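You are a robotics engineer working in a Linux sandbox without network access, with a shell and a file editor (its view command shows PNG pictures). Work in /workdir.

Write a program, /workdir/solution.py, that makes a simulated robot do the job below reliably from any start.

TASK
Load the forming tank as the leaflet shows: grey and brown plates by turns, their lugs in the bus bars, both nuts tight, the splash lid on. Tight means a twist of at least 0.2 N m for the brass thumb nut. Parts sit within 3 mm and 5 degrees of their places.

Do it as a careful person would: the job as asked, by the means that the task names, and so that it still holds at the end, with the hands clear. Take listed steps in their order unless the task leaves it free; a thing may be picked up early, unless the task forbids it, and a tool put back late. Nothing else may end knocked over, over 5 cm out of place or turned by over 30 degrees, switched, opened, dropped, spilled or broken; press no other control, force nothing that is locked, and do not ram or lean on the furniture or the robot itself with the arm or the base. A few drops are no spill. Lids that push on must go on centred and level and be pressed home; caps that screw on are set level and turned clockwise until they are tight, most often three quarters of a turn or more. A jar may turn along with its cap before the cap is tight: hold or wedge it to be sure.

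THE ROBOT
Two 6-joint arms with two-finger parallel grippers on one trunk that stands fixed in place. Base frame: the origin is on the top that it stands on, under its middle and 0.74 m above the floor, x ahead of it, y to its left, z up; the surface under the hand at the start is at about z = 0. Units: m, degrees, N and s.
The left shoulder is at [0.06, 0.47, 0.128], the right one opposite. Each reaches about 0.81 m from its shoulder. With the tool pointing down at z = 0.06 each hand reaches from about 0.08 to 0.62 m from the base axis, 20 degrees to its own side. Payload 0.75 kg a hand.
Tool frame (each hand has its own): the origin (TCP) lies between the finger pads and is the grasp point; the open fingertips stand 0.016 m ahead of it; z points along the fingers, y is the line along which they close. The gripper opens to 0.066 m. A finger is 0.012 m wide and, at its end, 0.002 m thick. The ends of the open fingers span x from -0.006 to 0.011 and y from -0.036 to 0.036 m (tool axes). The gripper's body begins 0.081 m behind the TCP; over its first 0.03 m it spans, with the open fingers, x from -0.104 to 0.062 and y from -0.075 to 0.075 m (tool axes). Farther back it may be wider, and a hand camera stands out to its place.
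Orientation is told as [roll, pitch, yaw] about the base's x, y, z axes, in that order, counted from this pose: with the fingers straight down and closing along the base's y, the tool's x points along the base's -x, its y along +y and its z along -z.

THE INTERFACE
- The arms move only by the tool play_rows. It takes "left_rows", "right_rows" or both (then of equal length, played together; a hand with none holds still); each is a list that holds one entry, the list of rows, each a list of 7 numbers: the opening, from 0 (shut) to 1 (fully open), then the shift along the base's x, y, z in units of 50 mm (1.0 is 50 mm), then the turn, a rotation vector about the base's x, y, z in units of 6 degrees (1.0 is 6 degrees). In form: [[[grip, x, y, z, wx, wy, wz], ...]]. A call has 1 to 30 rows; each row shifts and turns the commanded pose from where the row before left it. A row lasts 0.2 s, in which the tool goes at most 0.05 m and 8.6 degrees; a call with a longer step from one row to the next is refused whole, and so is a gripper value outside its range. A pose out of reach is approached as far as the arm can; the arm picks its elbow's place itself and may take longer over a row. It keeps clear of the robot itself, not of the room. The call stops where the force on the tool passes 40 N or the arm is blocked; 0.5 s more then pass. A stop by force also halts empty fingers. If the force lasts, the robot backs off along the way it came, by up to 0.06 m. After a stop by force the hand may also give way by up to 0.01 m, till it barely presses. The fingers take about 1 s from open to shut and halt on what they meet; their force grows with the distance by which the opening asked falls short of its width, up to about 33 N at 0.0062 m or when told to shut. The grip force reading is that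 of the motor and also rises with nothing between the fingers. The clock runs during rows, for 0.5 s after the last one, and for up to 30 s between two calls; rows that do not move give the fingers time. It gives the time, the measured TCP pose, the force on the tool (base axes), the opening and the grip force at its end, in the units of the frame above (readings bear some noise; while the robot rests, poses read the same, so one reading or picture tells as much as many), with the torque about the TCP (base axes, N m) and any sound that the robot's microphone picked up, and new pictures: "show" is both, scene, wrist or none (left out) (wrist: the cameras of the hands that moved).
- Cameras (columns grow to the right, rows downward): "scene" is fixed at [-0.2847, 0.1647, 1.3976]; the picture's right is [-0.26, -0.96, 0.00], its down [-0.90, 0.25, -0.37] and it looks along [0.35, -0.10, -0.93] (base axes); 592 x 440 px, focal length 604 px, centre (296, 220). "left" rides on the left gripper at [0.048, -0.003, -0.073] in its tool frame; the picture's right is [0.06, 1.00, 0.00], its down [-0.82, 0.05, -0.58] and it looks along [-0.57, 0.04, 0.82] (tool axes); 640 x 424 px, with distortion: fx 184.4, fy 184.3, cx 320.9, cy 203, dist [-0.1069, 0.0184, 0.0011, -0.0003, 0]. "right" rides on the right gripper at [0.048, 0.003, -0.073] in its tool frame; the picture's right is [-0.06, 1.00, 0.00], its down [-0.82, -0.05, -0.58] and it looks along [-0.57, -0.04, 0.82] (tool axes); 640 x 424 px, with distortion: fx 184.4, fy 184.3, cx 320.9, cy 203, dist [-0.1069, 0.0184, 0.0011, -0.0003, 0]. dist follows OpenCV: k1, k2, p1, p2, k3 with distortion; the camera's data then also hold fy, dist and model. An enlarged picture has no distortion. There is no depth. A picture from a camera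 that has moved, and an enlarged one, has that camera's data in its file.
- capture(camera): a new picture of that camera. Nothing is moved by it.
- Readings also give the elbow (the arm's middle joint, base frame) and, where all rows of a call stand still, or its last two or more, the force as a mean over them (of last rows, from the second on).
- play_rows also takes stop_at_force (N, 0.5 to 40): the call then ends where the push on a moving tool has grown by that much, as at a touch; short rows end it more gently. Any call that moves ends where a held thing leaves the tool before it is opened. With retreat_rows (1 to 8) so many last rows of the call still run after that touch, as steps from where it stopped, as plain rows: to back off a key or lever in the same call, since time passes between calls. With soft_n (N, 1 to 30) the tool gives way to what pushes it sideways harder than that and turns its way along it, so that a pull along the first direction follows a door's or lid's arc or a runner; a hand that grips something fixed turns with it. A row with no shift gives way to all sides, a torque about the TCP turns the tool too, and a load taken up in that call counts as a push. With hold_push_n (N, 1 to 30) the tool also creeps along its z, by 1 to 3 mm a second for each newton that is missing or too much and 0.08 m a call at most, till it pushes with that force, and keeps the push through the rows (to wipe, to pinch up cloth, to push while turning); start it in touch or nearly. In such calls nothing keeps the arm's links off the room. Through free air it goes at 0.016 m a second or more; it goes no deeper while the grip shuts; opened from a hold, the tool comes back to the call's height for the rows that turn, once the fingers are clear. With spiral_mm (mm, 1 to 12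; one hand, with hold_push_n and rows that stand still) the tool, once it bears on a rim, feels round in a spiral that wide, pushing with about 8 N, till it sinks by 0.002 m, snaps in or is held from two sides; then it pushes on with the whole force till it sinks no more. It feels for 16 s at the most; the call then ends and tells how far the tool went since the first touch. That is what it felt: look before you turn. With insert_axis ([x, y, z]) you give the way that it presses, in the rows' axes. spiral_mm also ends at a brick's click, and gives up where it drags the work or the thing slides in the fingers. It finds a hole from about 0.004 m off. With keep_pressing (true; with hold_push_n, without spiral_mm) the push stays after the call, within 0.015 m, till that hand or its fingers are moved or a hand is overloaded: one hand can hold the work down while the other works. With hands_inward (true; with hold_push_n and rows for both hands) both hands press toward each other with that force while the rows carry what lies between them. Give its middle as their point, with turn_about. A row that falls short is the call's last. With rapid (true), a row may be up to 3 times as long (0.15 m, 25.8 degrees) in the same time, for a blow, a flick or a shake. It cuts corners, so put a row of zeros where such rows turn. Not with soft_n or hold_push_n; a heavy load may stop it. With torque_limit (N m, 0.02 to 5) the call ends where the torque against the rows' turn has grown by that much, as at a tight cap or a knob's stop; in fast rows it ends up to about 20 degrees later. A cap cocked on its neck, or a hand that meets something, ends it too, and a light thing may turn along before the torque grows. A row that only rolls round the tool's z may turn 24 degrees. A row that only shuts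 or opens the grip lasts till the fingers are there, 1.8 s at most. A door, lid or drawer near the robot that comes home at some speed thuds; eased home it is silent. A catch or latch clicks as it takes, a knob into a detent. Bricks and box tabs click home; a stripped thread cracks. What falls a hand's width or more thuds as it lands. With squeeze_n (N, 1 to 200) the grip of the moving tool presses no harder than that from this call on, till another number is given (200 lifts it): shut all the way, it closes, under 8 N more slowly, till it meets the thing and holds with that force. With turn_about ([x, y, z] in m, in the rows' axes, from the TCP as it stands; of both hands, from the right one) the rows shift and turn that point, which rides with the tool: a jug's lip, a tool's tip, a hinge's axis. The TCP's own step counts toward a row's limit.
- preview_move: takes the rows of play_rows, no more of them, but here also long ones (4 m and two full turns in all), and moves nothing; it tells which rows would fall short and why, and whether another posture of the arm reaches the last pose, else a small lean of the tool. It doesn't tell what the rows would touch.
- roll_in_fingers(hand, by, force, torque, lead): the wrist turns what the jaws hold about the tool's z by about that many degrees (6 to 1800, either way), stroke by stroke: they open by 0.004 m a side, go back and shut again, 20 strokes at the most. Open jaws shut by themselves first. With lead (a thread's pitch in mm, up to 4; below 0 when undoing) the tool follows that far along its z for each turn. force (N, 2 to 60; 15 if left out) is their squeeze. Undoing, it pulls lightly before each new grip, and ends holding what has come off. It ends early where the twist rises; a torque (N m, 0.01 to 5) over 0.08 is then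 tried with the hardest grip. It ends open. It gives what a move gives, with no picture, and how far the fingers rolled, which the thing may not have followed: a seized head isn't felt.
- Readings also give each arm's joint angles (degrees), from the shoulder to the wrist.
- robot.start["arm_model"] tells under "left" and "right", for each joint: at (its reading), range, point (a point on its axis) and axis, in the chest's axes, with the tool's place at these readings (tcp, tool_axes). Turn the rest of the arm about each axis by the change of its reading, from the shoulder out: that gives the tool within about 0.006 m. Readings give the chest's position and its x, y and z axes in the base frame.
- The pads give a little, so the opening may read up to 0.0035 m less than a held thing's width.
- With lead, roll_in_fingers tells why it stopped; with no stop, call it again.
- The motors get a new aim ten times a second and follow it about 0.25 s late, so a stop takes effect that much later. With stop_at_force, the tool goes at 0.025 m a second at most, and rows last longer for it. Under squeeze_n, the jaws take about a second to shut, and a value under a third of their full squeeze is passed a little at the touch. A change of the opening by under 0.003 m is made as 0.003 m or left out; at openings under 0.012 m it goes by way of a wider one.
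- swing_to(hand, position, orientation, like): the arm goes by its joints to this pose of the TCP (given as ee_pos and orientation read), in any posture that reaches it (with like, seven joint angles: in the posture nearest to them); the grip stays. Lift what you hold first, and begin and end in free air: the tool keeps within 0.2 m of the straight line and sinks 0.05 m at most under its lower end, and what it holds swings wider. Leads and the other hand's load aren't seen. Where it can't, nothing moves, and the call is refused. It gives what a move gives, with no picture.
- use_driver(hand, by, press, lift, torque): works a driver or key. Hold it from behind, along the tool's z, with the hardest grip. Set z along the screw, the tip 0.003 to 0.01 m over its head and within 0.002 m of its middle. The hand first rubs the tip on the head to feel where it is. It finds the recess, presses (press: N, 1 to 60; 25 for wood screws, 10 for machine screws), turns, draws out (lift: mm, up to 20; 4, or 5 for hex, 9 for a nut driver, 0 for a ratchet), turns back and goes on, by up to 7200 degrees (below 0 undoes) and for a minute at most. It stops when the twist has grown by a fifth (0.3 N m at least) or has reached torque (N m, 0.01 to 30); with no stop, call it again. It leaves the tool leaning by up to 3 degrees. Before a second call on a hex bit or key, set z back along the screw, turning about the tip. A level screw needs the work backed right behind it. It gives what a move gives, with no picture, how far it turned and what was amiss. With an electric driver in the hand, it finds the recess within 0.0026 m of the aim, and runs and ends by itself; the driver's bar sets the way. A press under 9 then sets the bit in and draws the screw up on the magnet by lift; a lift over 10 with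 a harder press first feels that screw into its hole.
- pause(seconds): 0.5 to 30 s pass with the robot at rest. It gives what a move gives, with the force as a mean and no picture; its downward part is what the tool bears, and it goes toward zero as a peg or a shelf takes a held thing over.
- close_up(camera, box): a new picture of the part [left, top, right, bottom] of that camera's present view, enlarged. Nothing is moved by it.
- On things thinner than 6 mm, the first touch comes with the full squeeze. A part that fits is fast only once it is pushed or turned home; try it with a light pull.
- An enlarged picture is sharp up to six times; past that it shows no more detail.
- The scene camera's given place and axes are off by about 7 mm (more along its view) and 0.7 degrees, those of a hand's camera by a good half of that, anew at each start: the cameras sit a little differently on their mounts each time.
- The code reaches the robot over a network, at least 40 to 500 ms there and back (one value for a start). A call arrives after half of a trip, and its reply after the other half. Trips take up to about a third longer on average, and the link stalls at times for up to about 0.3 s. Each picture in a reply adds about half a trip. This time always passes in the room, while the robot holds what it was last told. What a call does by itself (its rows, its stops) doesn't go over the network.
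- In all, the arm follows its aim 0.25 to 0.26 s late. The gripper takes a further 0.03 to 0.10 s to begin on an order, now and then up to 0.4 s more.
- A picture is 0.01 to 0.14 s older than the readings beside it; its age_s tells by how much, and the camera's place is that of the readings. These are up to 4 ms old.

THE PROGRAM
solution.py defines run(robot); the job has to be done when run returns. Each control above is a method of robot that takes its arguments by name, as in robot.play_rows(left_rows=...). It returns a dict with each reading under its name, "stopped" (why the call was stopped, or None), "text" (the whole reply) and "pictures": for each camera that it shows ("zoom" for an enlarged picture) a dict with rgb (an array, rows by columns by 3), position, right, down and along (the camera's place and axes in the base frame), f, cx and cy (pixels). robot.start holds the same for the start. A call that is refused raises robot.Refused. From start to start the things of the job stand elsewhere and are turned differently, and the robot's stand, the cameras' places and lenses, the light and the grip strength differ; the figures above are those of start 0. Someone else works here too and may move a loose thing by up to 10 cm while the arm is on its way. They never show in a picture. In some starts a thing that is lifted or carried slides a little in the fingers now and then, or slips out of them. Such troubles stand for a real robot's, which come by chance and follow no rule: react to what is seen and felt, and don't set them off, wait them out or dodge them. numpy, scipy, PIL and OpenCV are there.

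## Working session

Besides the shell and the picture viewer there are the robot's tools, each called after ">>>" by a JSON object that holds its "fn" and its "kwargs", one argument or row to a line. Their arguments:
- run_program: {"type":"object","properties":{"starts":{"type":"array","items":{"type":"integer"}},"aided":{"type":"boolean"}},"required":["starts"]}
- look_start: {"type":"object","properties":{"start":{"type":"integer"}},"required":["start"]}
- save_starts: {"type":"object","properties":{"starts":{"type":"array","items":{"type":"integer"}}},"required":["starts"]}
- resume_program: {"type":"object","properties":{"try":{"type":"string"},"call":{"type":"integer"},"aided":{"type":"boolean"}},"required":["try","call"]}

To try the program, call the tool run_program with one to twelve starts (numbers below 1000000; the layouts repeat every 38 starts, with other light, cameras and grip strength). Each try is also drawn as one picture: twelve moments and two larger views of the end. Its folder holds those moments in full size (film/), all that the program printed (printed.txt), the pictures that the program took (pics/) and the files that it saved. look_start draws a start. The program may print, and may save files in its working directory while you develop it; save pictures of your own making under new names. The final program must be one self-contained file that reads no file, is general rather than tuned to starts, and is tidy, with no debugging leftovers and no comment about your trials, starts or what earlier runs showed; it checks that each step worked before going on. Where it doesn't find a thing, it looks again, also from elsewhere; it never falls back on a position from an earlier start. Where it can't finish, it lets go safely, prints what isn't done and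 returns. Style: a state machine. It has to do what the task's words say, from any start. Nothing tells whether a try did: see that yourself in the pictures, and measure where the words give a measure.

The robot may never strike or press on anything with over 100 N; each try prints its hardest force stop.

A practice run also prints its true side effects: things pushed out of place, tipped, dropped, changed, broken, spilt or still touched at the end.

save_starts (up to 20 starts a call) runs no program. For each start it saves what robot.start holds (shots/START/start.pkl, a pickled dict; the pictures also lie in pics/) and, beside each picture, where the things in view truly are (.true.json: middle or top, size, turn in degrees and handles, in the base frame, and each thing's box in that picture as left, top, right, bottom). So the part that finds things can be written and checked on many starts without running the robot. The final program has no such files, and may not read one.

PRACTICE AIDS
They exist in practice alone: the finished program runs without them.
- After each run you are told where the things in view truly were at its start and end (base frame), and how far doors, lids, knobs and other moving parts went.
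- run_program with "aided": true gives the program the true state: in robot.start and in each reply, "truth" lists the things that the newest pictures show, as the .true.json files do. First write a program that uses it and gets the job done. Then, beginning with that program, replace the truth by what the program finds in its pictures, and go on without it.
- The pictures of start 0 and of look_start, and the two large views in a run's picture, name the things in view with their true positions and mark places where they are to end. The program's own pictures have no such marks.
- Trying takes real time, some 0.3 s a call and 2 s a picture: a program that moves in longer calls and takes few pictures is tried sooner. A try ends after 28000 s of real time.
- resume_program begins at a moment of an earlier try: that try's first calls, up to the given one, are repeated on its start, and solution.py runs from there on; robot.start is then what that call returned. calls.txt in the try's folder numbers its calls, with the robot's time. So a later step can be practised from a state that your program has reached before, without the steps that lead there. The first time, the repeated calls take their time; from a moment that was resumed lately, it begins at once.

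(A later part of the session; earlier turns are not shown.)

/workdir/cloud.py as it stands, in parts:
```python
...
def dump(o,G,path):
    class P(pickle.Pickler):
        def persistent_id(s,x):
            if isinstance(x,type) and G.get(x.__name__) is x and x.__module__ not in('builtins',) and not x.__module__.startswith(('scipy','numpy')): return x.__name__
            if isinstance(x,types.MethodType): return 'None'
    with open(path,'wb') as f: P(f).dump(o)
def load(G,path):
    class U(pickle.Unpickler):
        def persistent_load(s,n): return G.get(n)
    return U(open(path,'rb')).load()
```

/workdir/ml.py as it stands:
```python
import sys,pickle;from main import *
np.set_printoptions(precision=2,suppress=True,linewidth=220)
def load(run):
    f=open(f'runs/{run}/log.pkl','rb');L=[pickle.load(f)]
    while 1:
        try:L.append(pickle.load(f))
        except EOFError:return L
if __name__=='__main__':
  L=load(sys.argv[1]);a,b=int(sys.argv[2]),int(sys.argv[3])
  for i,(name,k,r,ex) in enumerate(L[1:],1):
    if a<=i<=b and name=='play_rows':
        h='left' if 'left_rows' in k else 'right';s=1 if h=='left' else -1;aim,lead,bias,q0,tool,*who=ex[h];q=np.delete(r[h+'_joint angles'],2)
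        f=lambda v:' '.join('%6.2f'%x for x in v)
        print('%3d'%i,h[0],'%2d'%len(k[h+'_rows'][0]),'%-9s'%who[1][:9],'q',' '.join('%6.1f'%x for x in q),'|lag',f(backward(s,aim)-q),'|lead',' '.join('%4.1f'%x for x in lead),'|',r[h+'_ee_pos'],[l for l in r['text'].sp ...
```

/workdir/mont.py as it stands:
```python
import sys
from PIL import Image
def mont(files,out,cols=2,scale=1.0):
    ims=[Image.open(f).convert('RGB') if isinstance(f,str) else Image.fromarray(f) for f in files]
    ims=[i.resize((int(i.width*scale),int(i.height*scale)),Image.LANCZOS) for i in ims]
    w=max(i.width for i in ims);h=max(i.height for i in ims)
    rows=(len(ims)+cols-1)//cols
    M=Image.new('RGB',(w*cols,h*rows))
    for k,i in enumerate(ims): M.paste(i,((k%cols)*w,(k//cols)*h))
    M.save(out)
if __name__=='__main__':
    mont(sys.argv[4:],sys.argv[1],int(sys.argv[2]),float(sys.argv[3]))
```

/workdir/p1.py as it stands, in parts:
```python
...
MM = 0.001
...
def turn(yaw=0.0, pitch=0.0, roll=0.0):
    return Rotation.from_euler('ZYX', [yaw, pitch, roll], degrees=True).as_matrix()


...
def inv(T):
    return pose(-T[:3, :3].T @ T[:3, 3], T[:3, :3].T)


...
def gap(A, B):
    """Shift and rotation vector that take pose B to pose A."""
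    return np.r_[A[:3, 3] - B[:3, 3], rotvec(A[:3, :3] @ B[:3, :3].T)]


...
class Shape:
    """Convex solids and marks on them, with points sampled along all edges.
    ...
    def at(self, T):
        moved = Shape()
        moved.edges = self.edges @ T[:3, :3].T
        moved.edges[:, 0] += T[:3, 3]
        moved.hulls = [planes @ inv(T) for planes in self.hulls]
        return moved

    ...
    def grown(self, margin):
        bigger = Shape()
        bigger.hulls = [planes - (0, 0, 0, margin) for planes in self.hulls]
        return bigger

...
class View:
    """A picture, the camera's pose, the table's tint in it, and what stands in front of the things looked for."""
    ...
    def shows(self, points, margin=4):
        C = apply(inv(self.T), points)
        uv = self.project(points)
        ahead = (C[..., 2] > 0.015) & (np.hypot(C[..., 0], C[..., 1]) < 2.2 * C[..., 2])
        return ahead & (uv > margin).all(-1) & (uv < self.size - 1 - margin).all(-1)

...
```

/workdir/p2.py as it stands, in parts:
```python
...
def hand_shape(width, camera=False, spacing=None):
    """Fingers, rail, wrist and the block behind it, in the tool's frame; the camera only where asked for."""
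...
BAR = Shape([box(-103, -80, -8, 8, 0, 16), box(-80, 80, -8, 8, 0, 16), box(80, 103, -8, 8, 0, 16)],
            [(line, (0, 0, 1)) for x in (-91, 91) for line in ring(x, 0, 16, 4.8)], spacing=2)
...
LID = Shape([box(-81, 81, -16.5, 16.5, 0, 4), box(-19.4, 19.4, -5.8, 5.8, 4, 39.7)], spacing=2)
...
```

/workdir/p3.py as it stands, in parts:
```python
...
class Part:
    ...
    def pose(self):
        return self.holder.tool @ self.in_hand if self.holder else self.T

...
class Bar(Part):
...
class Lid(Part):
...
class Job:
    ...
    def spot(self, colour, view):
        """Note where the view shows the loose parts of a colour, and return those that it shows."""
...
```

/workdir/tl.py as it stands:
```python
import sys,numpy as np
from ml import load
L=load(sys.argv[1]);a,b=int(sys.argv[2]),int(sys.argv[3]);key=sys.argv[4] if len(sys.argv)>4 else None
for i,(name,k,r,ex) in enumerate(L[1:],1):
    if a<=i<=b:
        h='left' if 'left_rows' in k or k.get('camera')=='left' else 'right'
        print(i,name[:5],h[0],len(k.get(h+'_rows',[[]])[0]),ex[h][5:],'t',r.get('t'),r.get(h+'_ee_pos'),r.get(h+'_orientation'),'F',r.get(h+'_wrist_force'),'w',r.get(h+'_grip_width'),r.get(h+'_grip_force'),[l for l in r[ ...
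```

View /workdir/v/a.png

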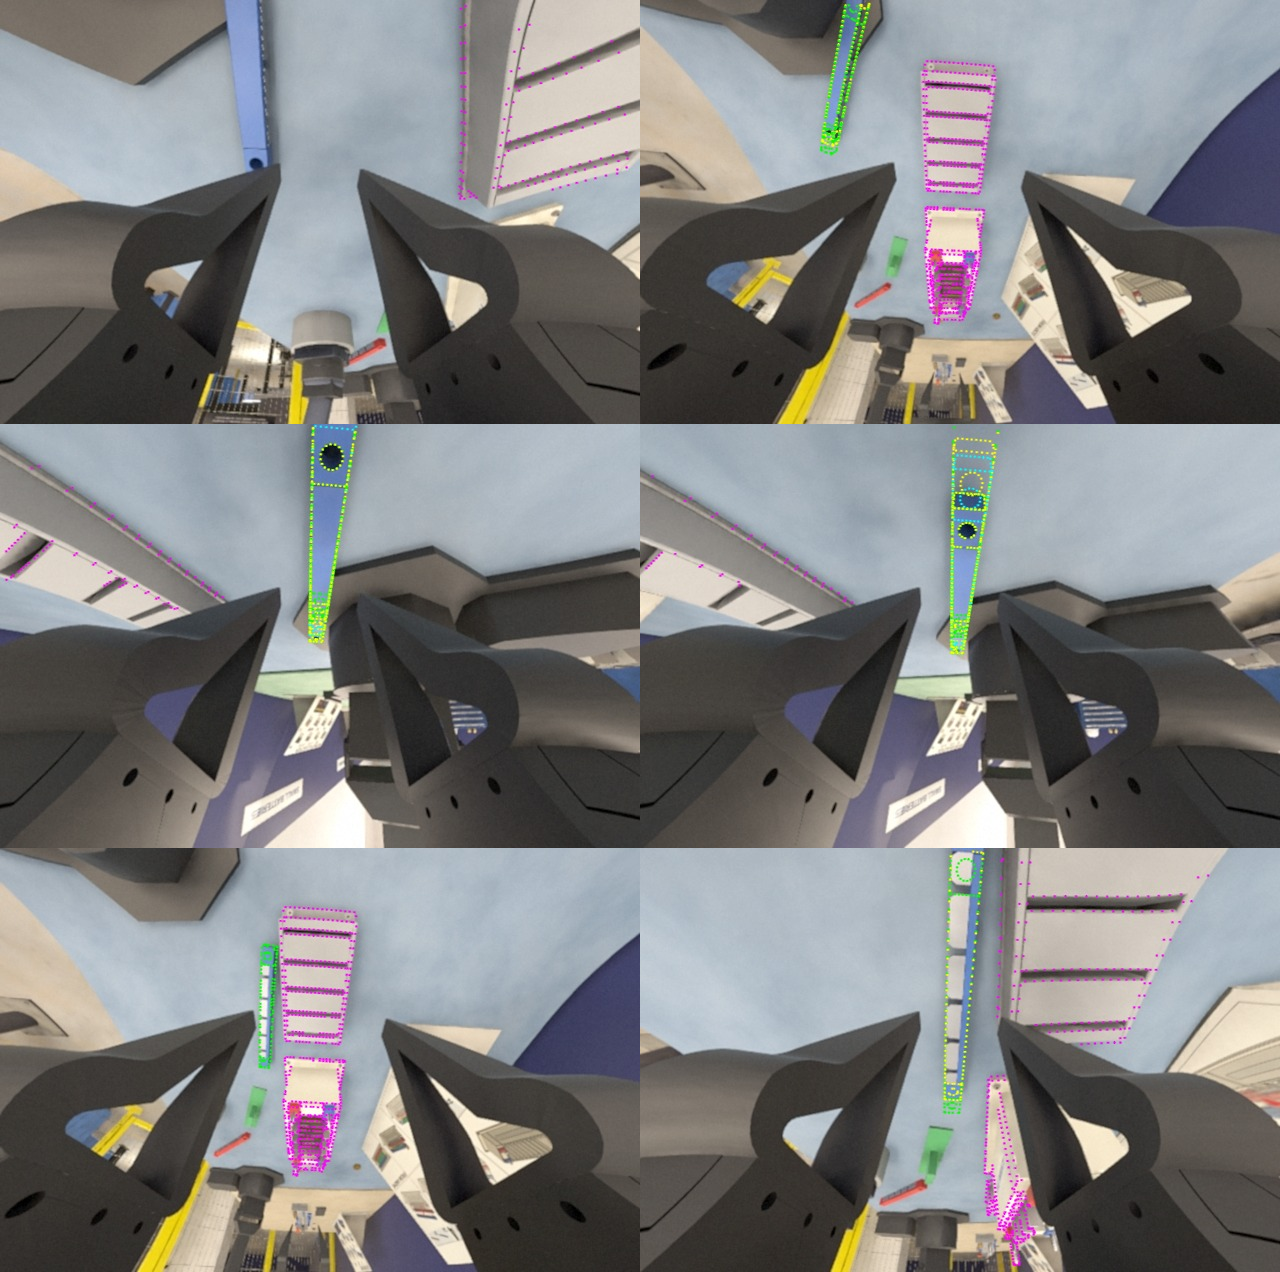

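```bash
cd /workdir && cat > mkspot.py <<'E'
import sys,glob,pickle,numpy as np,cloud,main
from main import *
G=vars(main);out=[]
for d in sorted(glob.glob('runs/022_*')+glob.glob('runs/020_*')+glob.glob('runs/018_*')):
    cks=sorted(glob.glob(d+'/ck/*_choose.pkl'))
    job=cloud.load(G,cks[1]);st=job.calibration.x[:2]
    S=pose((min((.31,.26,.21),key=lambda v:abs(v-st[0]/1e3)),min((.03,-.02,-.07),key=lambda v:abs(v-st[1]/1e3)),0))
    f=open(d+'/log.pkl','rb');pickle.load(f);prev=None;n=0;w={'left':.066,'right':.066}
    while 1:
        try: name,k,r,ex=pickle.load(f)
        except EOFError: break
        n+=1
        if prev:
            prev['tools']={h:ex[h][4] for h in ex};out.append(prev);prev=None
        for h in w: w[h]=r.get(h+'_grip_width') or w[h]
        if name=='capture' and ex['left'][5]=='look':
            h=k['camera'];arm=job.arms[h=='right']
            prev=dict(run=d[5:],n=n,who=ex[h][6],hand=h,pic=r['pictures'][h],mount=arm.mount,table=arm.table,w=dict(w),S=S,truth=[t for t in r.get('truth') or [] if 'plate' not in t['name']])
pickle.dump(out,open('spot.pkl','wb'));print(len(out))
E
python3 mkspot.py; ls -la spot.pkl; cat > tspot.py <<'E'
import sys,pickle,numpy as np,cv2,main,dev
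from main import *
np.set_printoptions(precision=1,suppress=True,linewidth=200)
D=pickle.load(open('spot.pkl','rb'));NAME={'blue':'blue bus','red':'red bus','green':'splash','brass':'brass'}
def mk(d):
    v=View({**d['pic'],'rgb':cv2.imdecode(d['pic']['rgb'],1)});v.T=d['tools'][d['hand']]@d['mount'];v.table=d['table']
    v.screen=v.hands=sum((hand_shape(d['w'][h]).at(d['tools'][h]).grown(1*MM) for h in d['w']),Shape());return v
def truths(d,c): return [inv(d['S'])@pose((*t['centre'][:2],0),turn(t['yaw'])) for t in d['truth'] if NAME[c] in t['name'] and t['centre'][2]<.03 and t.get('tilt',0)<10]
if __name__=='__main__':
  for c in sys.argv[1].split(','):
    for d in D:
        tr=truths(d,c)
        if not tr: continue
        v=mk(d)
        if not v.shows(tr[0][:3,3][None],-40)[0] or np.linalg.norm(gap(tr[0],v.T)[:2])>(.12 if d['who']=='fetch' else .3): continue
        j=Job.__new__(Job);j.parts=[Bar('blue',BAR),Bar('red',BAR),Lid('green',LID)]
        seen=j.spot(c,v);e=(inv(tr[0])@seen[0].T)[:2,3]/MM if seen else None
        print(d['run'],d['n'],d['who'],c,e,getattr(seen[0],'note','') if seen else '', '<<<<' if e is not None and abs(e).max()>8 else '',flush=True)
E
(python3 tspot.py blue > /tmp/s1.txt &  python3 tspot.py red,green > /tmp/s2.txt; wait); cat /tmp/s1.txt /tmp/s2.txt > /tmp/s.txt; wc -l /tmp/s.txt; grep -c None /tmp/s.txt; grep -E "<<<<|fetch.*None" /tmp/s.txt
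```

```text
0 /tmp/s.txt
0Traceback (most recent call last):
  File "/workdir/mkspot.py", line 6, in <module>
    job=cloud.load(G,cks[1]);st=job.calibration.x[:2]
                     ~~~^^^
IndexError: list index out of range
ls: cannot access 'spot.pkl': No such file or directory
Traceback (most recent call last):
  File "/workdir/tspot.py", line 4, in <module>
    D=pickle.load(open('spot.pkl','rb'));NAME={'blue':'blue bus','red':'red bus','green':'splash','brass':'brass'}
                  ~~~~^^^^^^^^^^^^^^^^^
FileNotFoundError: [Errno 2] No such file or directory: 'spot.pkl'
Traceback (most recent call last):
  File "/workdir/tspot.py", line 4, in <module>
    D=pickle.load(open('spot.pkl','rb'));NAME={'blue':'blue bus','red':'red bus','green':'splash','brass':'brass'}
                  ~~~~^^^^^^^^^^^^^^^^^
FileNotFoundError: [Errno 2] No such file or directory: 'spot.pkl'
```

```bash
cd /workdir && sed -i 's/    job=cloud.load(G,cks\[1\]);/    if len(cks)<2: continue\n    job=cloud.load(G,cks[1]);/' mkspot.py && python3 mkspot.py; ls -la spot.pkl; (python3 tspot.py blue > /tmp/s1.txt &  python3 tspot.py red,green > /tmp/s2.txt; wait); cat /tmp/s1.txt /tmp/s2.txt > /tmp/s.txt; wc -l /tmp/s.txt; grep -c None /tmp/s.txt; grep -E "<<<<|fetch.*None" /tmp/s.txt; df -h . | tail -1
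```

```text
459
-rw-r--r-- 1 agent agent 171592670 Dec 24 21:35 spot.pkl
288 /tmp/s.txt
42
018_start12 269 search blue [-10.8   0.4]  <<<<
018_start12 272 fetch blue [-10.5   0.1]  <<<<
018_start12 273 fetch blue [-10.3   0.1]  <<<<
018_start14 272 fetch blue [-48.4   0.4]  <<<<
020_start14 277 fetch blue [-67.8   0.3]  <<<<
020_start14 278 fetch blue [-71.5  -0.1]  <<<<
022_start36 283 fetch blue [-9.2 -0.5]  <<<<
022_start36 284 fetch blue None  
020_start16 371 fetch red None  
/dev/vda        252G   13G   69G  16% /
```

```bash
cd /workdir && sed -i "s/(.12 if d\['who'\]=='fetch' else .3)/(.2 if d['who']=='fetch' else .35)/" tspot.py; (python3 tspot.py blue > /tmp/s1.txt &  python3 tspot.py red,green > /tmp/s2.txt; wait); cat /tmp/s1.txt /tmp/s2.txt > /tmp/s.txt; wc -l /tmp/s.txt; grep -c None /tmp/s.txt; grep -E "<<<<|fetch.*None" /tmp/s.txt; python3 mont.py v/a.png 3 .7 runs/018_start12/fits/0272.jpg runs/018_start14/fits/0272.jpg runs/020_start14/fits/0277.jpg  runs/020_start14/fits/0278.jpg runs/020_start16/fits/0371.jpg runs/022_start36/fits/0290.jpg
```

```text
400 /tmp/s.txt
82
018_start12 269 search blue [-10.8   0.4]  <<<<
018_start12 272 fetch blue [-10.5   0.1]  <<<<
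018_start12 273 fetch blue [-10.3   0.1]  <<<<
018_start14 272 fetch blue [-48.4   0.4]  <<<<
020_start14 277 fetch blue [-67.8   0.3]  <<<<
020_start14 278 fetch blue [-71.5  -0.1]  <<<<
022_start36 283 fetch blue [-9.2 -0.5]  <<<<
022_start36 284 fetch blue None  
022_start36 290 fetch blue [-76.7  -0.6]  <<<<
022_start36 291 fetch blue [-77.2  -0.9]  <<<<
022_start36 295 fetch blue [-83.1  -0.9]  <<<<
022_start36 296 fetch blue [-82.2  -0.8]  <<<<
020_start16 371 fetch red None  
018_start16 9 find_parts green [-25.7   2. ]  <<<<
018_start22 281 fetch green None  
018_start22 282 fetch green None  
018_start22 284 fetch green None  
018_start5 264 fetch green None  
018_start5 265 fetch green None  
018_start9 265 fetch green None  
018_start9 266 fetch green None  
020_start5 283 fetch green None  
020_start5 284 fetch green None  
020_start5 288 fetch green None  
022_start25 296 fetch green None  
022_start25 297 fetch green None  
022_start31 249 fetch green None  
022_start31 250 fetch green None  
```

View /workdir/v/a.png

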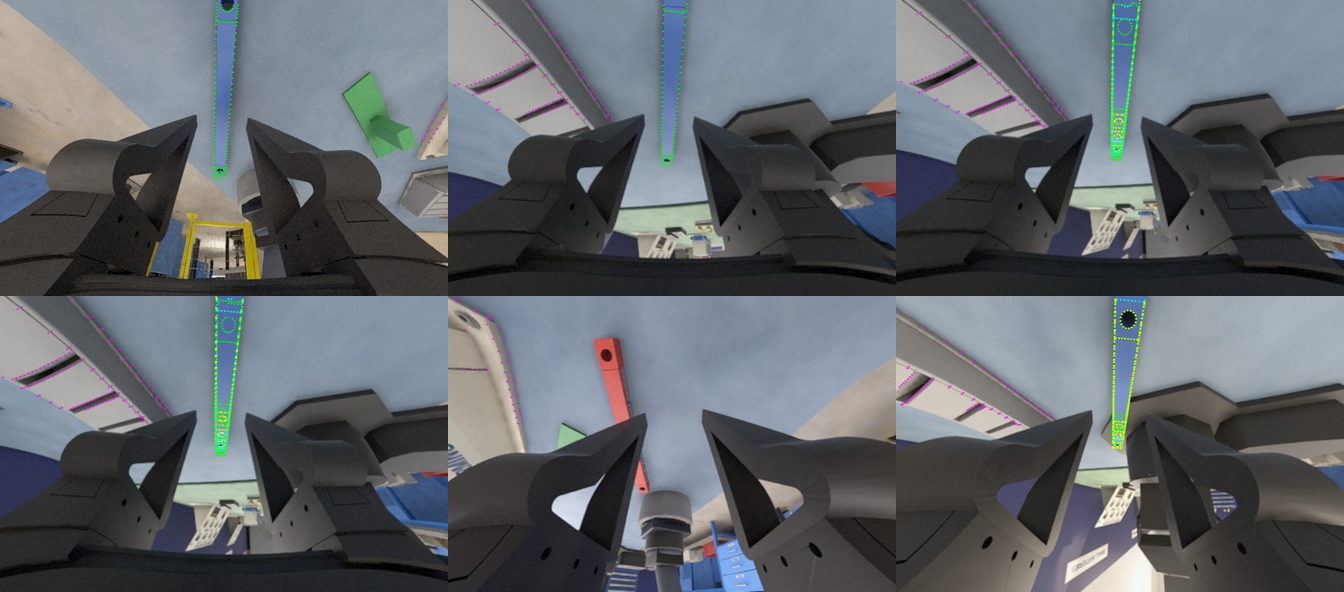

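```bash
cd /workdir && awk -F'[][ ]' '$2>=505 && $2<=620' runs/022_start23/log.txt | cut -c1-130; awk -F'[][ ]' '$2>=290 && $2<=375' runs/022_start25/log.txt | cut -c1-130; python3 tl.py 022_start36 644 652 | cut -c1-170
```

```text
[505 954s] twist 0.0248 0.22 -135.8
[506 955s] twist 0.0246 0.19 -132.6
[507 956s] twist 0.0243 0.13 -129.1
[508 957s] twist 0.0238 -0.04 -125.6
[509 958s] twist 0.0235 0.06 -122.5
[510 960s] twist 0.0232 0.14 -120.4
[511 960s] twist 0.0232 0.25 -118.1
[512 962s] twist 0.0232 0.36 -115.5
[514 964s] MOVE right green lid -> splash lid 0.1 [90.  0.  0.] 0 32
[522 978s] grip 0.0108 [-0.6  0.1 -1.3 -0.1 -0.1 -0. ]
[527 986s] miss [4.1 0.5 8.2 0.4 0.  0.1]
[531 991s] miss [ 0.2  0.2 -0.6  1.5 -0.2 -0. ]
[537 998s] miss [-0.6  2.4  0.7  0.9 -0.1  0.1]
[543 1006s] miss [-1.1  1.3  2.   1.1  0.   0. ]
[548 1012s] miss [-0.8 -2.4  0.  -2.3  0.3  0.1]
[553 1018s] miss [ 0.5  1.5 -0.6  1.4  0.2  0.2]
[558 1024s] miss [ 0.4 -1.9 -0.8 -1.8 -0.1 -0.1]
[560 1029s] Trouble: the green lid cannot be lined up
[563 1030s] miss [0.3 0.5 8.6 0.8 0.1 0.3]
[569 1038s] miss [ 0.1  1.8  2.4  0.7 -0.1  0.1]
[575 1045s] miss [-0.   1.1 -0.1  1.3 -0.1 -0.1]
[581 1052s] miss [-1.2 -1.2 -2.4 -2.   0.1  0.1]
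[585 1057s] miss [-0.8  2.1 -0.7  1.2  0.2  0.2]
[589 1062s] miss [ 0.6 -3.  -0.1 -1.9 -0.2 -0.2]
[595 1070s] miss [ 0.4  0.7  0.8  1.1 -0.  -0.1]
[596 1074s] lower 123 [ 0.3 -1.  -1.3 -0.2 -0.  -0.1] [-3.2 -6.  -2.5]
[598 1074s] entered [  0.5  -1.2 -11.8  -0.8  -0.   -0.1] -10.6
[600 1074s] miss [ 0.5 -1.1 18.3 -0.9  0.1  0. ]
[604 1081s] miss [ 0.3 -1.3 -1.6 -0.9 -0.2 -0.3]
[610 1088s] miss [-0.6 -0.4  1.3  0.3  0.1 -0.1]
[611 1092s] lower 88 [ 1.7  0.2  4.   0.3 -0.4 -0.2] [2.7 4.3 8.8]
[613 1092s] entered [ 1.   0.2 -8.1  0.5 -0.2 -0.1] -7.3
[618 1100s] CHECK [0.79 0.8 ] [ 0.4 -0.4  0.5 -0.1  0.2 -0.2]
[620 1109s] The tank is loaded.
[293 500s] CHECK [0.82 0.8 ] [-0.2  0.4 -0.1  0.3 -0.6  0.1]
[293 500s] MOVE right red bar -> red bar 2.0 [ 90. -10.   0.] 0 40
[300 517s] grip 0.0159 [-0.4 -0.5  0.7  0.1 -0.   0.3]
[305 526s] miss [ 2.5 -4.6  3.8 -0.7 -0.1 -0.6]
[311 532s] miss [ 0.4  0.1 -0.   0.7  0.   0.2]
[317 538s] miss [ 0.8  1.1  0.6  0.3 -0.   0. ]
[323 544s] miss [-1.5 -0.   1.4  0.   0.1  0.2]
[329 551s] miss [-1.3 -0.7 -3.6 -0.5  0.5 -0. ]
[335 557s] miss [ 0.1  1.4  0.9  0.5  0.1 -0. ]
[341 563s] miss [ 0.8  2.5  4.5  0.9 -0.  -0. ]
[343 567s] Trouble: the red bar cannot be lined up
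[346 569s] miss [-0.8 -0.1  3.2 -0.1  0.2  0.4]
[349 572s] miss [-0.6 -0.4 -1.3 -0.2  0.3 -0.1]
[350 575s] lower 119 [ 0.4 -0.7 -2.9 -0.3 -0.2 -0. ] [ 6.1 13.7 -2. ]
[352 575s] entered [  0.7  -1.  -13.1  -0.6  -0.5  -0. ] -12.0
[357 581s] CHECK [0.82 0.81] [ 0.6  0.  -0.4  0.  -0.2 -0.1]
[357 581s] MOVE right brass nut -> nut on the blue bar 17.4 [ 60. -33.  -0.] 210 44
[365 597s] grip 0.0248 [ 0.7 -1.1  1.   0.2 -0.2 -0.3]
[369 603s] miss [-3.8 -1.7 12.3  0.6 -0.5 -0. ]
[375 609s] miss [ 0.3  0.8  3.   0.3 -0.2 -0.1]
644 play_ l 2 ('go', 'enter') t 862.8 [0.2852, 0.0371, 0.1515] [1.8, -46.1, -93.1] F [0.8, -0.7, -9.3] w 0.0156 32.7 [] 
645 play_ l 30 ('go', 'travel') t 869.5 [0.1736, 0.1939, 0.0766] [-5.0, -48.1, 88.9] F [-3.5, 1.0, 22.0] w 0.0156 33.0 [] 
646 play_ l 1 ('go', 'travel') t 870.3 [0.1738, 0.1938, 0.0762] [-5.4, -48.1, 89.2] F [-3.4, 1.2, 22.2] w 0.0156 32.3 [] 
647 play_ l 4 ('go', 'settle') t 871.5 [0.1746, 0.1936, 0.0728] [-8.2, -47.4, 91.9] F [0.4, 1.6, -1.7] w 0.0156 33.3 [] 
648 play_ l 4 ('go', 'settle') t 872.9 [0.1746, 0.1931, 0.0711] [-8.0, -46.3, 91.6] F [-4.5, -1.3, 23.3] w 0.0156 32.9 [] 
649 play_ l 4 ('go', 'settle') t 874.1 [0.1742, 0.1941, 0.0703] [-7.8, -46.4, 91.6] F [0.2, 1.8, -1.9] w 0.0156 32.7 [] 
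650 play_ l 4 ('go', 'settle') t 875.5 [0.1741, 0.1937, 0.0698] [-8.0, -46.2, 91.9] F [-6.6, 0.7, 25.0] w 0.0156 33.5 [] 
651 play_ l 10 ('go', 'put_back') t 876.7 [0.1745, 0.1924, 0.0672] [-10.0, -45.2, 94.1] F [0.1, 3.8, -4.2] w 0.0156 32.0 [] 
652 play_ l 2 ('grip', 'put_back') t 877.9 [0.1744, 0.1926, 0.0673] [-9.8, -45.3, 93.9] F [-0.8, -1.0, 0.7] w 0.0297 0.1 [] 
```

```bash
cd /workdir; ls; wc -l p1.py p2.py p3.py dev.py build.sh; cat build.sh
```

```text
__pycache__
arm.pkl
b1.py
b2.py
b3.py
b4.py
b5.py
b6.py
b7.py
b8.py
ba1.py
base.py
bias.py
build.sh
c1.py
c2.py
c3.py
c4.py
c5.py
cal2.py
calib.py
cloud.py
col.py
dev.py
e1.py
e2.py
e3.py
ed.py
f1.py
f2.py
f3.py
f4.py
ft.py
k1.py
k2.py
k3.py
kin.py
lg.py
main.py
mkspot.py
ml.py
models.py
mont.py
mounts.pkl
old
p1.py
p1_c5.py
p2.py
p2_c4.py
p2_c5.py
p3.py
p3_c4.py
p3_c5.py
pics
pl.py
pv.py
pv2.py
rg.py
rp
rpl.py
rpm.sh
runs
shots
sl.py
sl2.py
solution.py
spot.pkl
st.py
start0
survey.py
t1.py
t2.py
tl.py
tspot.py
v
views.pkl
vis.py
  352 p1.py
  344 p2.py
  758 p3.py
   83 dev.py
    9 build.sh
 1546 total
#!/bin/bash
cd /workdir; cat p1.py p2.py p3.py > main.py; cp main.py solution.py
[ "$1" = final ] && sed -i '/  #D$/d' solution.py
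if [ "$1" != final ]; then
 echo -e "\nimport sys; sys.path.insert(0,'/workdir'); import dev\nBODY=None" >> solution.py
 [ -n "$1" ] && cat "$1" >> solution.py
 echo "run=dev.wrap(globals(),BODY)" >> solution.py
fi
python3 -c "import ast;ast.parse(open('solution.py').read())"
```

```bash
cd /workdir; cat p1.py
```

```text
"""Load the forming tank: plates, bus bars, thumb nuts and splash lid.

The arms are soft and their readings are some degrees off, so all fine work goes by sight. Edge models
of the parts are fitted to the hand cameras' pictures: the tank tells where a hand truly is, and the idle
hand watches from the side while a part is lined up. Poses are 4x4 matrices in the tank's frame (origin on
the table under its middle, x from the red to the blue side), in m; the parts' drawings are in mm.
"""
import cv2
import numpy as np
from scipy.spatial import ConvexHull
from scipy.spatial.transform import Rotation

MM = 0.001
UNIT = np.array([MM, MM, MM, 1, 1, 1])


# ---------------------------------------------------------------- poses

def pose(p=(0, 0, 0), R=None):
    T = np.eye(4)
    T[:3, 3] = p
    if R is not None:
        T[:3, :3] = R
    return T


def turn(yaw=0.0, pitch=0.0, roll=0.0):
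    return Rotation.from_euler('ZYX', [yaw, pitch, roll], degrees=True).as_matrix()


def angles(R):
    return Rotation.from_matrix(R).as_euler('ZYX', degrees=True)


def rotvec(R):
    return Rotation.from_matrix(R).as_rotvec(degrees=True)


def inv(T):
    return pose(-T[:3, :3].T @ T[:3, 3], T[:3, :3].T)


def apply(T, P):
    return np.asarray(P, float) @ T[:3, :3].T + T[:3, 3]


def twist(x):
    """The pose for a shift (m) and a rotation vector (degrees)."""
    return pose(x[:3], Rotation.from_rotvec(x[3:], degrees=True).as_matrix())


def gap(A, B):
    """Shift and rotation vector that take pose B to pose A."""
    return np.r_[A[:3, 3] - B[:3, 3], rotvec(A[:3, :3] @ B[:3, :3].T)]


def nudged(T, x):
    """The pose that differs from T by the gap x."""
    return pose(T[:3, 3] + x[:3], twist(x)[:3, :3] @ T[:3, :3])


def shifted(T, x=0.0, y=0.0, z=0.0):
    return pose((x, y, z)) @ T


def raised(T, mm):
    return T @ pose((0, 0, mm * MM))


def at_height(T, z):
    return shifted(T, z=z - T[2, 3])


def wrap(angle, period=360.0):
    return (angle + period / 2) % period - period / 2


# ---------------------------------------------------------------- edge models

def box(x0, x1, y0, y1, z0, z1):
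    return np.array([[x, y, z] for x in (x0, x1) for y in (y0, y1) for z in (z0, z1)], float)


def post(x, y, rings, sides=12):
    a = np.arange(sides) * 2 * np.pi / sides
    return np.vstack([np.c_[x + r * np.cos(a), y + r * np.sin(a), np.full(sides, z)] for r, z in rings])


def ring(x, y, z, radius):
    corners = post(x, y, [(radius, z)], 16)
    return list(zip(corners, np.roll(corners, 1, 0)))


class Shape:
    """Convex solids and marks on them, with points sampled along all edges.

    A row of `edges` holds a point, the edge's direction and the normals of the two faces that meet there.
    """

    def __init__(self, solids=(), marks=(), spacing=3.0):
        self.hulls, rows = [], []

        def sample(a, b, n1, n2):
            length = np.linalg.norm(b - a)
            n = max(1, round(length / (spacing * max(1, np.sqrt(length / 25)))))
            rows.extend([(a + (b - a) * t) * MM, (b - a) / length, n1, n2] for t in (np.arange(n) + .5) / n)

        for corners in solids:
            hull = ConvexHull(corners)
            normals = hull.equations[:, :3]
            self.hulls.append(np.unique(hull.equations.round(5), axis=0) * [1, 1, 1, MM])
            for i, k in np.argwhere(hull.neighbors > np.arange(len(normals))[:, None]):
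                j = hull.neighbors[i, k]
                if spacing and normals[i] @ normals[j] < 0.9995:
                    sample(*corners[np.delete(hull.simplices[i], k)], normals[i], normals[j])
        for (a, b), normal in marks:
            sample(np.array(a, float), np.array(b, float), normal, normal)
        self.edges = np.array(rows, float).reshape(-1, 4, 3)

    def at(self, T):
        moved = Shape()
        moved.edges = self.edges @ T[:3, :3].T
        moved.edges[:, 0] += T[:3, 3]
        moved.hulls = [planes @ inv(T) for planes in self.hulls]
        return moved

    def __add__(self, other):
        both = Shape()
        both.edges = np.concatenate([self.edges, other.edges])
        both.hulls = self.hulls + other.hulls
        return both

    def grown(self, margin):
        bigger = Shape()
        bigger.hulls = [planes - (0, 0, 0, margin) for planes in self.hulls]
        return bigger

    def distance(self, other):
        """Roughly how far the other shape's edges stay from these solids; below zero where they cut in."""
        points = other.edges[:, 0]
        return min((points @ planes[:, :3].T + planes[:, 3]).max(1).min() for planes in self.hulls)

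    def hides(self, eye, points):
        """Which of the points lie in or behind one of the solids."""
        if not self.hulls or not len(points):
            return np.zeros(len(points), bool)
        planes = np.vstack(self.hulls).astype(np.float32)
        first = np.cumsum([0] + [len(h) for h in self.hulls[:-1]])
        near = planes[:, :3] @ eye.astype(np.float32) + planes[:, 3]
        far = points.astype(np.float32) @ planes[:, :3].T + planes[:, 3]
        t = near / np.where(near == far, 1e-9, near - far)
        enter = np.maximum.reduceat(np.where(near > 0, np.where(far > 0, 2, t), 0), first, axis=1)
        leave = np.minimum.reduceat(np.where((near <= 0) & (far > 0), t, 1), first, axis=1)
        return (enter < leave).any(1)


# ---------------------------------------------------------------- pictures and fitting

class View:
    """A picture, the camera's pose, the table's tint in it, and what stands in front of the things looked for."""

    def __init__(self, picture):
        self.rgb = picture['rgb']
        self.f, self.centre = picture['f'], np.array([picture['cx'], picture['cy']])
        self.dist = picture.get('dist')
        self.size = np.array(self.rgb.shape[1::-1])
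        axes = np.array([picture['right'], picture['down'], picture['along']]).T
        self.given = pose(picture['position'], Rotation.from_matrix(axes).as_matrix())
        self.T = self.given
        self.screen = self.hands = Shape()
        self.table = self._tints = self._gradients = self._edge_maps = None

    def project(self, points):
        C = apply(inv(self.T), points)
        xy = C[..., :2] / np.maximum(C[..., 2:], 1e-4)
        if self.dist is not None:
            k1, k2, p1, p2, k3 = self.dist
            x, y = xy[..., 0], xy[..., 1]
            r2 = x * x + y * y
            gain = 1 + r2 * (k1 + r2 * (k2 + r2 * k3))
            xy = np.stack([x * gain + 2 * p1 * x * y + p2 * (r2 + 2 * x * x),
                           y * gain + p1 * (r2 + 2 * y * y) + 2 * p2 * x * y], -1)
        return self.centre + self.f * xy

    def shows(self, points, margin=4):
        C = apply(inv(self.T), points)
        uv = self.project(points)
        ahead = (C[..., 2] > 0.015) & (np.hypot(C[..., 0], C[..., 1]) < 2.2 * C[..., 2])
        return ahead & (uv > margin).all(-1) & (uv < self.size - 1 - margin).all(-1)

    def gradients(self):
        if self._gradients is None:
            smooth = cv2.GaussianBlur(np.log(self.rgb.astype(np.float32) + 40), (0, 0), 0.9)
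            self._gradients = [cv2.Sobel(smooth, -1, *d, ksize=3, scale=1 / 8) for d in ((1, 0), (0, 1))]
        return self._gradients

    def tints(self):
        """Red and blue against green, as logarithms: much the same in light and shade."""
        if self._tints is None:
            log = np.log(cv2.GaussianBlur(self.rgb.astype(np.float32), (0, 0), .8) + 8)
            self._tints = log[..., [0, 2]] - log[..., 1:2]
        return self._tints

    def edge_maps(self):
        """For each of eight directions, how near a pixel is to an edge that runs that way."""
        if self._edge_maps is None:
            maps = []
            for a in np.arange(8, dtype=np.float32) * np.float32(np.pi / 8):
                e = edge_strength(*self.gradients(), np.cos(a), np.sin(a))
                e = cv2.GaussianBlur(cv2.dilate(e / (e + FAINT_EDGE), np.ones((3, 3))), (0, 0), 1.5)
                maps.append(e - 0.7 * cv2.blur(e, (25, 25)))
            self._edge_maps = np.array(maps)
        return self._edge_maps

    def colours(self, points):
        """The tints, as against the table's, at those of the points that show."""
        points = points[self.shows(points)]
        u, v = self.project(points[~self.screen.hides(self.T[:3, 3], points)]).round().astype(int).T
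        return self.tints()[v, u] - self.table

    def outline(self, shape, T):
        """The edge points that show when the shape has pose T: their places on it, and their directions."""
        P, D, n1, n2 = shape.edges.transpose(1, 0, 2)
        eye = apply(inv(T), self.T[:3, 3])
        sight = (eye - P) / np.linalg.norm(eye - P, axis=1)[:, None]
        front1, front2, bend = (sight * n1).sum(1) >= 0, (sight * n2).sum(1) >= 0, (n1 * n2).sum(1)
        drawn = (front1 ^ front2) | (front1 & ((bend < 0.8) | (bend > 0.9999)))
        i = np.flatnonzero(drawn & (np.abs((sight * D).sum(1)) < 0.992) & self.shows(apply(T, P)))
        outside = P[i] + 0.15 * MM * (n1[i] + n2[i])
        i = i[~shape.hides(eye, outside) & ~self.screen.hides(self.T[:3, 3], apply(T, outside))]
        uv, normal = self.trace(T, P[i], D[i])
        i = i[np.unique(np.c_[uv // 4, abs(normal[:, 0]) > .7], axis=0, return_index=True)[1]]
        return P[i], D[i]

    def trace(self, T, P, D):
        """Pixels and edge normals of an outline."""
        uv = self.project(apply(T, P))
        along = self.project(apply(T, P + MM * D)) - uv
        along /= np.linalg.norm(along, axis=1)[:, None] + 1e-12
        return uv, along[:, ::-1] * [-1, 1]

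    def edges_near(self, uv, normal, reach):
        """Offsets (pixels along each normal) and weights of the four best edges near each point."""
        steps = np.arange(-reach, reach + .01, .5)
        line = uv[:, None] + steps[:, None] * normal[:, None]
        along = (normal[:, ::-1] * [1, -1])[:, None]
        gx, gy = [sum(cv2.remap(g, (line + d * along).astype(np.float32), None, cv2.INTER_LINEAR)
                      for d in (-2, 0, 2)) / 3 for g in self.gradients()]
        e = np.sqrt(edge_strength(gx, gy, normal[:, 0, None, None], normal[:, 1, None, None]))
        before, here, after = e[:, :-2], e[:, 1:-1], e[:, 2:]
        peak = (here > before) & (here >= after)
        offset = steps[1:-1] + .25 * (before - after) / np.where(peak, before - 2 * here + after, -1)
        weight = peak * here ** 2 / (here ** 2 + FAINT_EDGE)
        best = np.argsort(-weight * np.exp(-.5 * (offset / reach) ** 2), axis=1)[:, :4]
        return np.take_along_axis(offset, best, 1), np.take_along_axis(weight, best, 1)


FAINT_EDGE = 0.015 ** 2


def edge_strength(gx, gy, nx, ny):
    across, along = gx * nx + gy * ny, gy * nx - gx * ny
    return np.maximum((across * across - 3 * along * along).sum(-1), 0)


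class Fit:
    """The pose A * twist(x) * B at which a shape's edges best match the views.

    sigma (three in mm, three in degrees) tells how far x may be from zero. `score` is the share of the
    outline that was found, `count` its number of points, and `spread` the uncertainty that is left.
    """

    def __init__(self, views, shape, A, sigma, B=np.eye(4), search=1500):
        self.A, self.B = A, B
        self.sigma = np.array(sigma, float) * UNIT
        self.x, self.score, self.count, self.spread = np.zeros(6), 0.0, 0, np.array(sigma, float)
        self.scores = [0.0] * len(views)  #D
        if self.look(views, shape):
            starts = [self.x] + (self.search(search) if search else [])
            self.x = max((self.refine(x, (4, 2, 1)) for x in starts),
                         key=lambda r: r[1].mean() - .002 * ((r[0] / self.sigma) ** 2).sum())[0]
            if self.look(views, shape):
                self.x, found, cov = self.refine(self.x, (1.5, .8))
                self.score, self.count = found.mean(), len(found)
                self.spread = np.sqrt(np.diag(cov)) * sigma
                parts = np.split(found, np.cumsum([len(P) for _, P, _ in self.outlines])[:-1])  #D
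                by_view = {view: part.mean() for (view, _, _), part in zip(self.outlines, parts)}  #D
                self.scores = [by_view.get(view, 0.0) for view in views]  #D
        self.T = self.pose(self.x)

    def pose(self, x):
        return self.A @ twist(x) @ self.B

    def look(self, views, shape):
        outlines = [(view, *view.outline(shape, self.pose(self.x))) for view in views]
        self.outlines = [o for o in outlines if len(o[1]) >= 8]
        return bool(self.outlines)

    def search(self, count):
        """A few distinct, promising values of x, found by breeding random ones."""
        rng = np.random.default_rng(0)
        samples = []
        for view, P, D in self.outlines:
            some = rng.permutation(len(P))[:200]
            normal = view.trace(self.pose(self.x), P[some], D[some])[1]
            direction = np.round(np.arctan2(normal[:, 1], normal[:, 0]) * 8 / np.pi).astype(int) % 8
            samples.append((view, apply(self.B, P[some]), direction))

        def pixels(X, view, P):
            R = self.A[:3, :3] @ Rotation.from_rotvec(X[:, 3:], degrees=True).as_matrix()
            return view.project(P @ R.transpose(0, 2, 1) + apply(self.A, X[:, None, :3]))

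        def best(X, n):
            merit = -.002 * len(samples) * ((X / self.sigma) ** 2).sum(1)
            for view, P, direction in samples:
                uv = pixels(X, view, P).round()
                inside = uv.clip(0, view.size - 1).astype(int)
                hits = view.edge_maps()[direction, inside[..., 1], inside[..., 0]]
                merit += (hits * (inside == uv).all(-1)).mean(1)
            return X[np.argsort(-merit)[:n]]

        X = rng.normal(size=(count, 6)) * self.sigma
        for spread in (.45, .3, .2, .12, .07):
            X = best(X, count // 25)
            X = np.vstack([X, np.repeat(X, 12, 0) + rng.normal(size=(12 * len(X), 6)) * self.sigma * spread])
        X = best(X, count // 10)
        places = np.concatenate([pixels(X, view, P[:30]) for view, P, _ in samples], 1)
        kept = []
        for k in range(len(X)):
            if all(np.abs(places[k] - places[j]).mean() > 2 for j in kept):
                kept.append(k)
        return list(X[kept[:4]])

    def refine(self, x, widths):
        """Draw the outline onto nearby edges, letting each point choose among them ever more narrowly."""
        for width in widths:
            traces = [(view, P, *view.trace(self.pose(x), P, D)) for view, P, D in self.outlines]
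            near = [view.edges_near(uv, normal, max(3, 2.5 * width)) for view, _, uv, normal in traces]
            offset, weight = map(np.vstack, zip(*near))
            J = np.array([np.concatenate([((view.project(apply(self.pose(x + d), P)) - uv) * normal).sum(1)
                                          for view, P, uv, normal in traces])
                          for d in np.diag(self.sigma * 1e-3)]).T / 1e-3
            step = np.zeros(6)
            for _ in range(6):
                miss = offset - (J @ step)[:, None]
                belief = weight * np.exp(-.5 * (miss / width) ** 2)
                trust = 1 / (belief.sum(1) + .25) / (2 * max(width, 1)) ** 2
                H = (J.T * (trust * belief.sum(1))) @ J + np.eye(6)
                step += np.linalg.solve(H, J.T @ (trust * (belief * miss).sum(1)) - x / self.sigma - step)
            x = x + step * self.sigma
        found = (weight * np.exp(-.5 * (offset - (J @ step)[:, None]) ** 2)).max(1)
        return x, found, np.linalg.inv(H)
```

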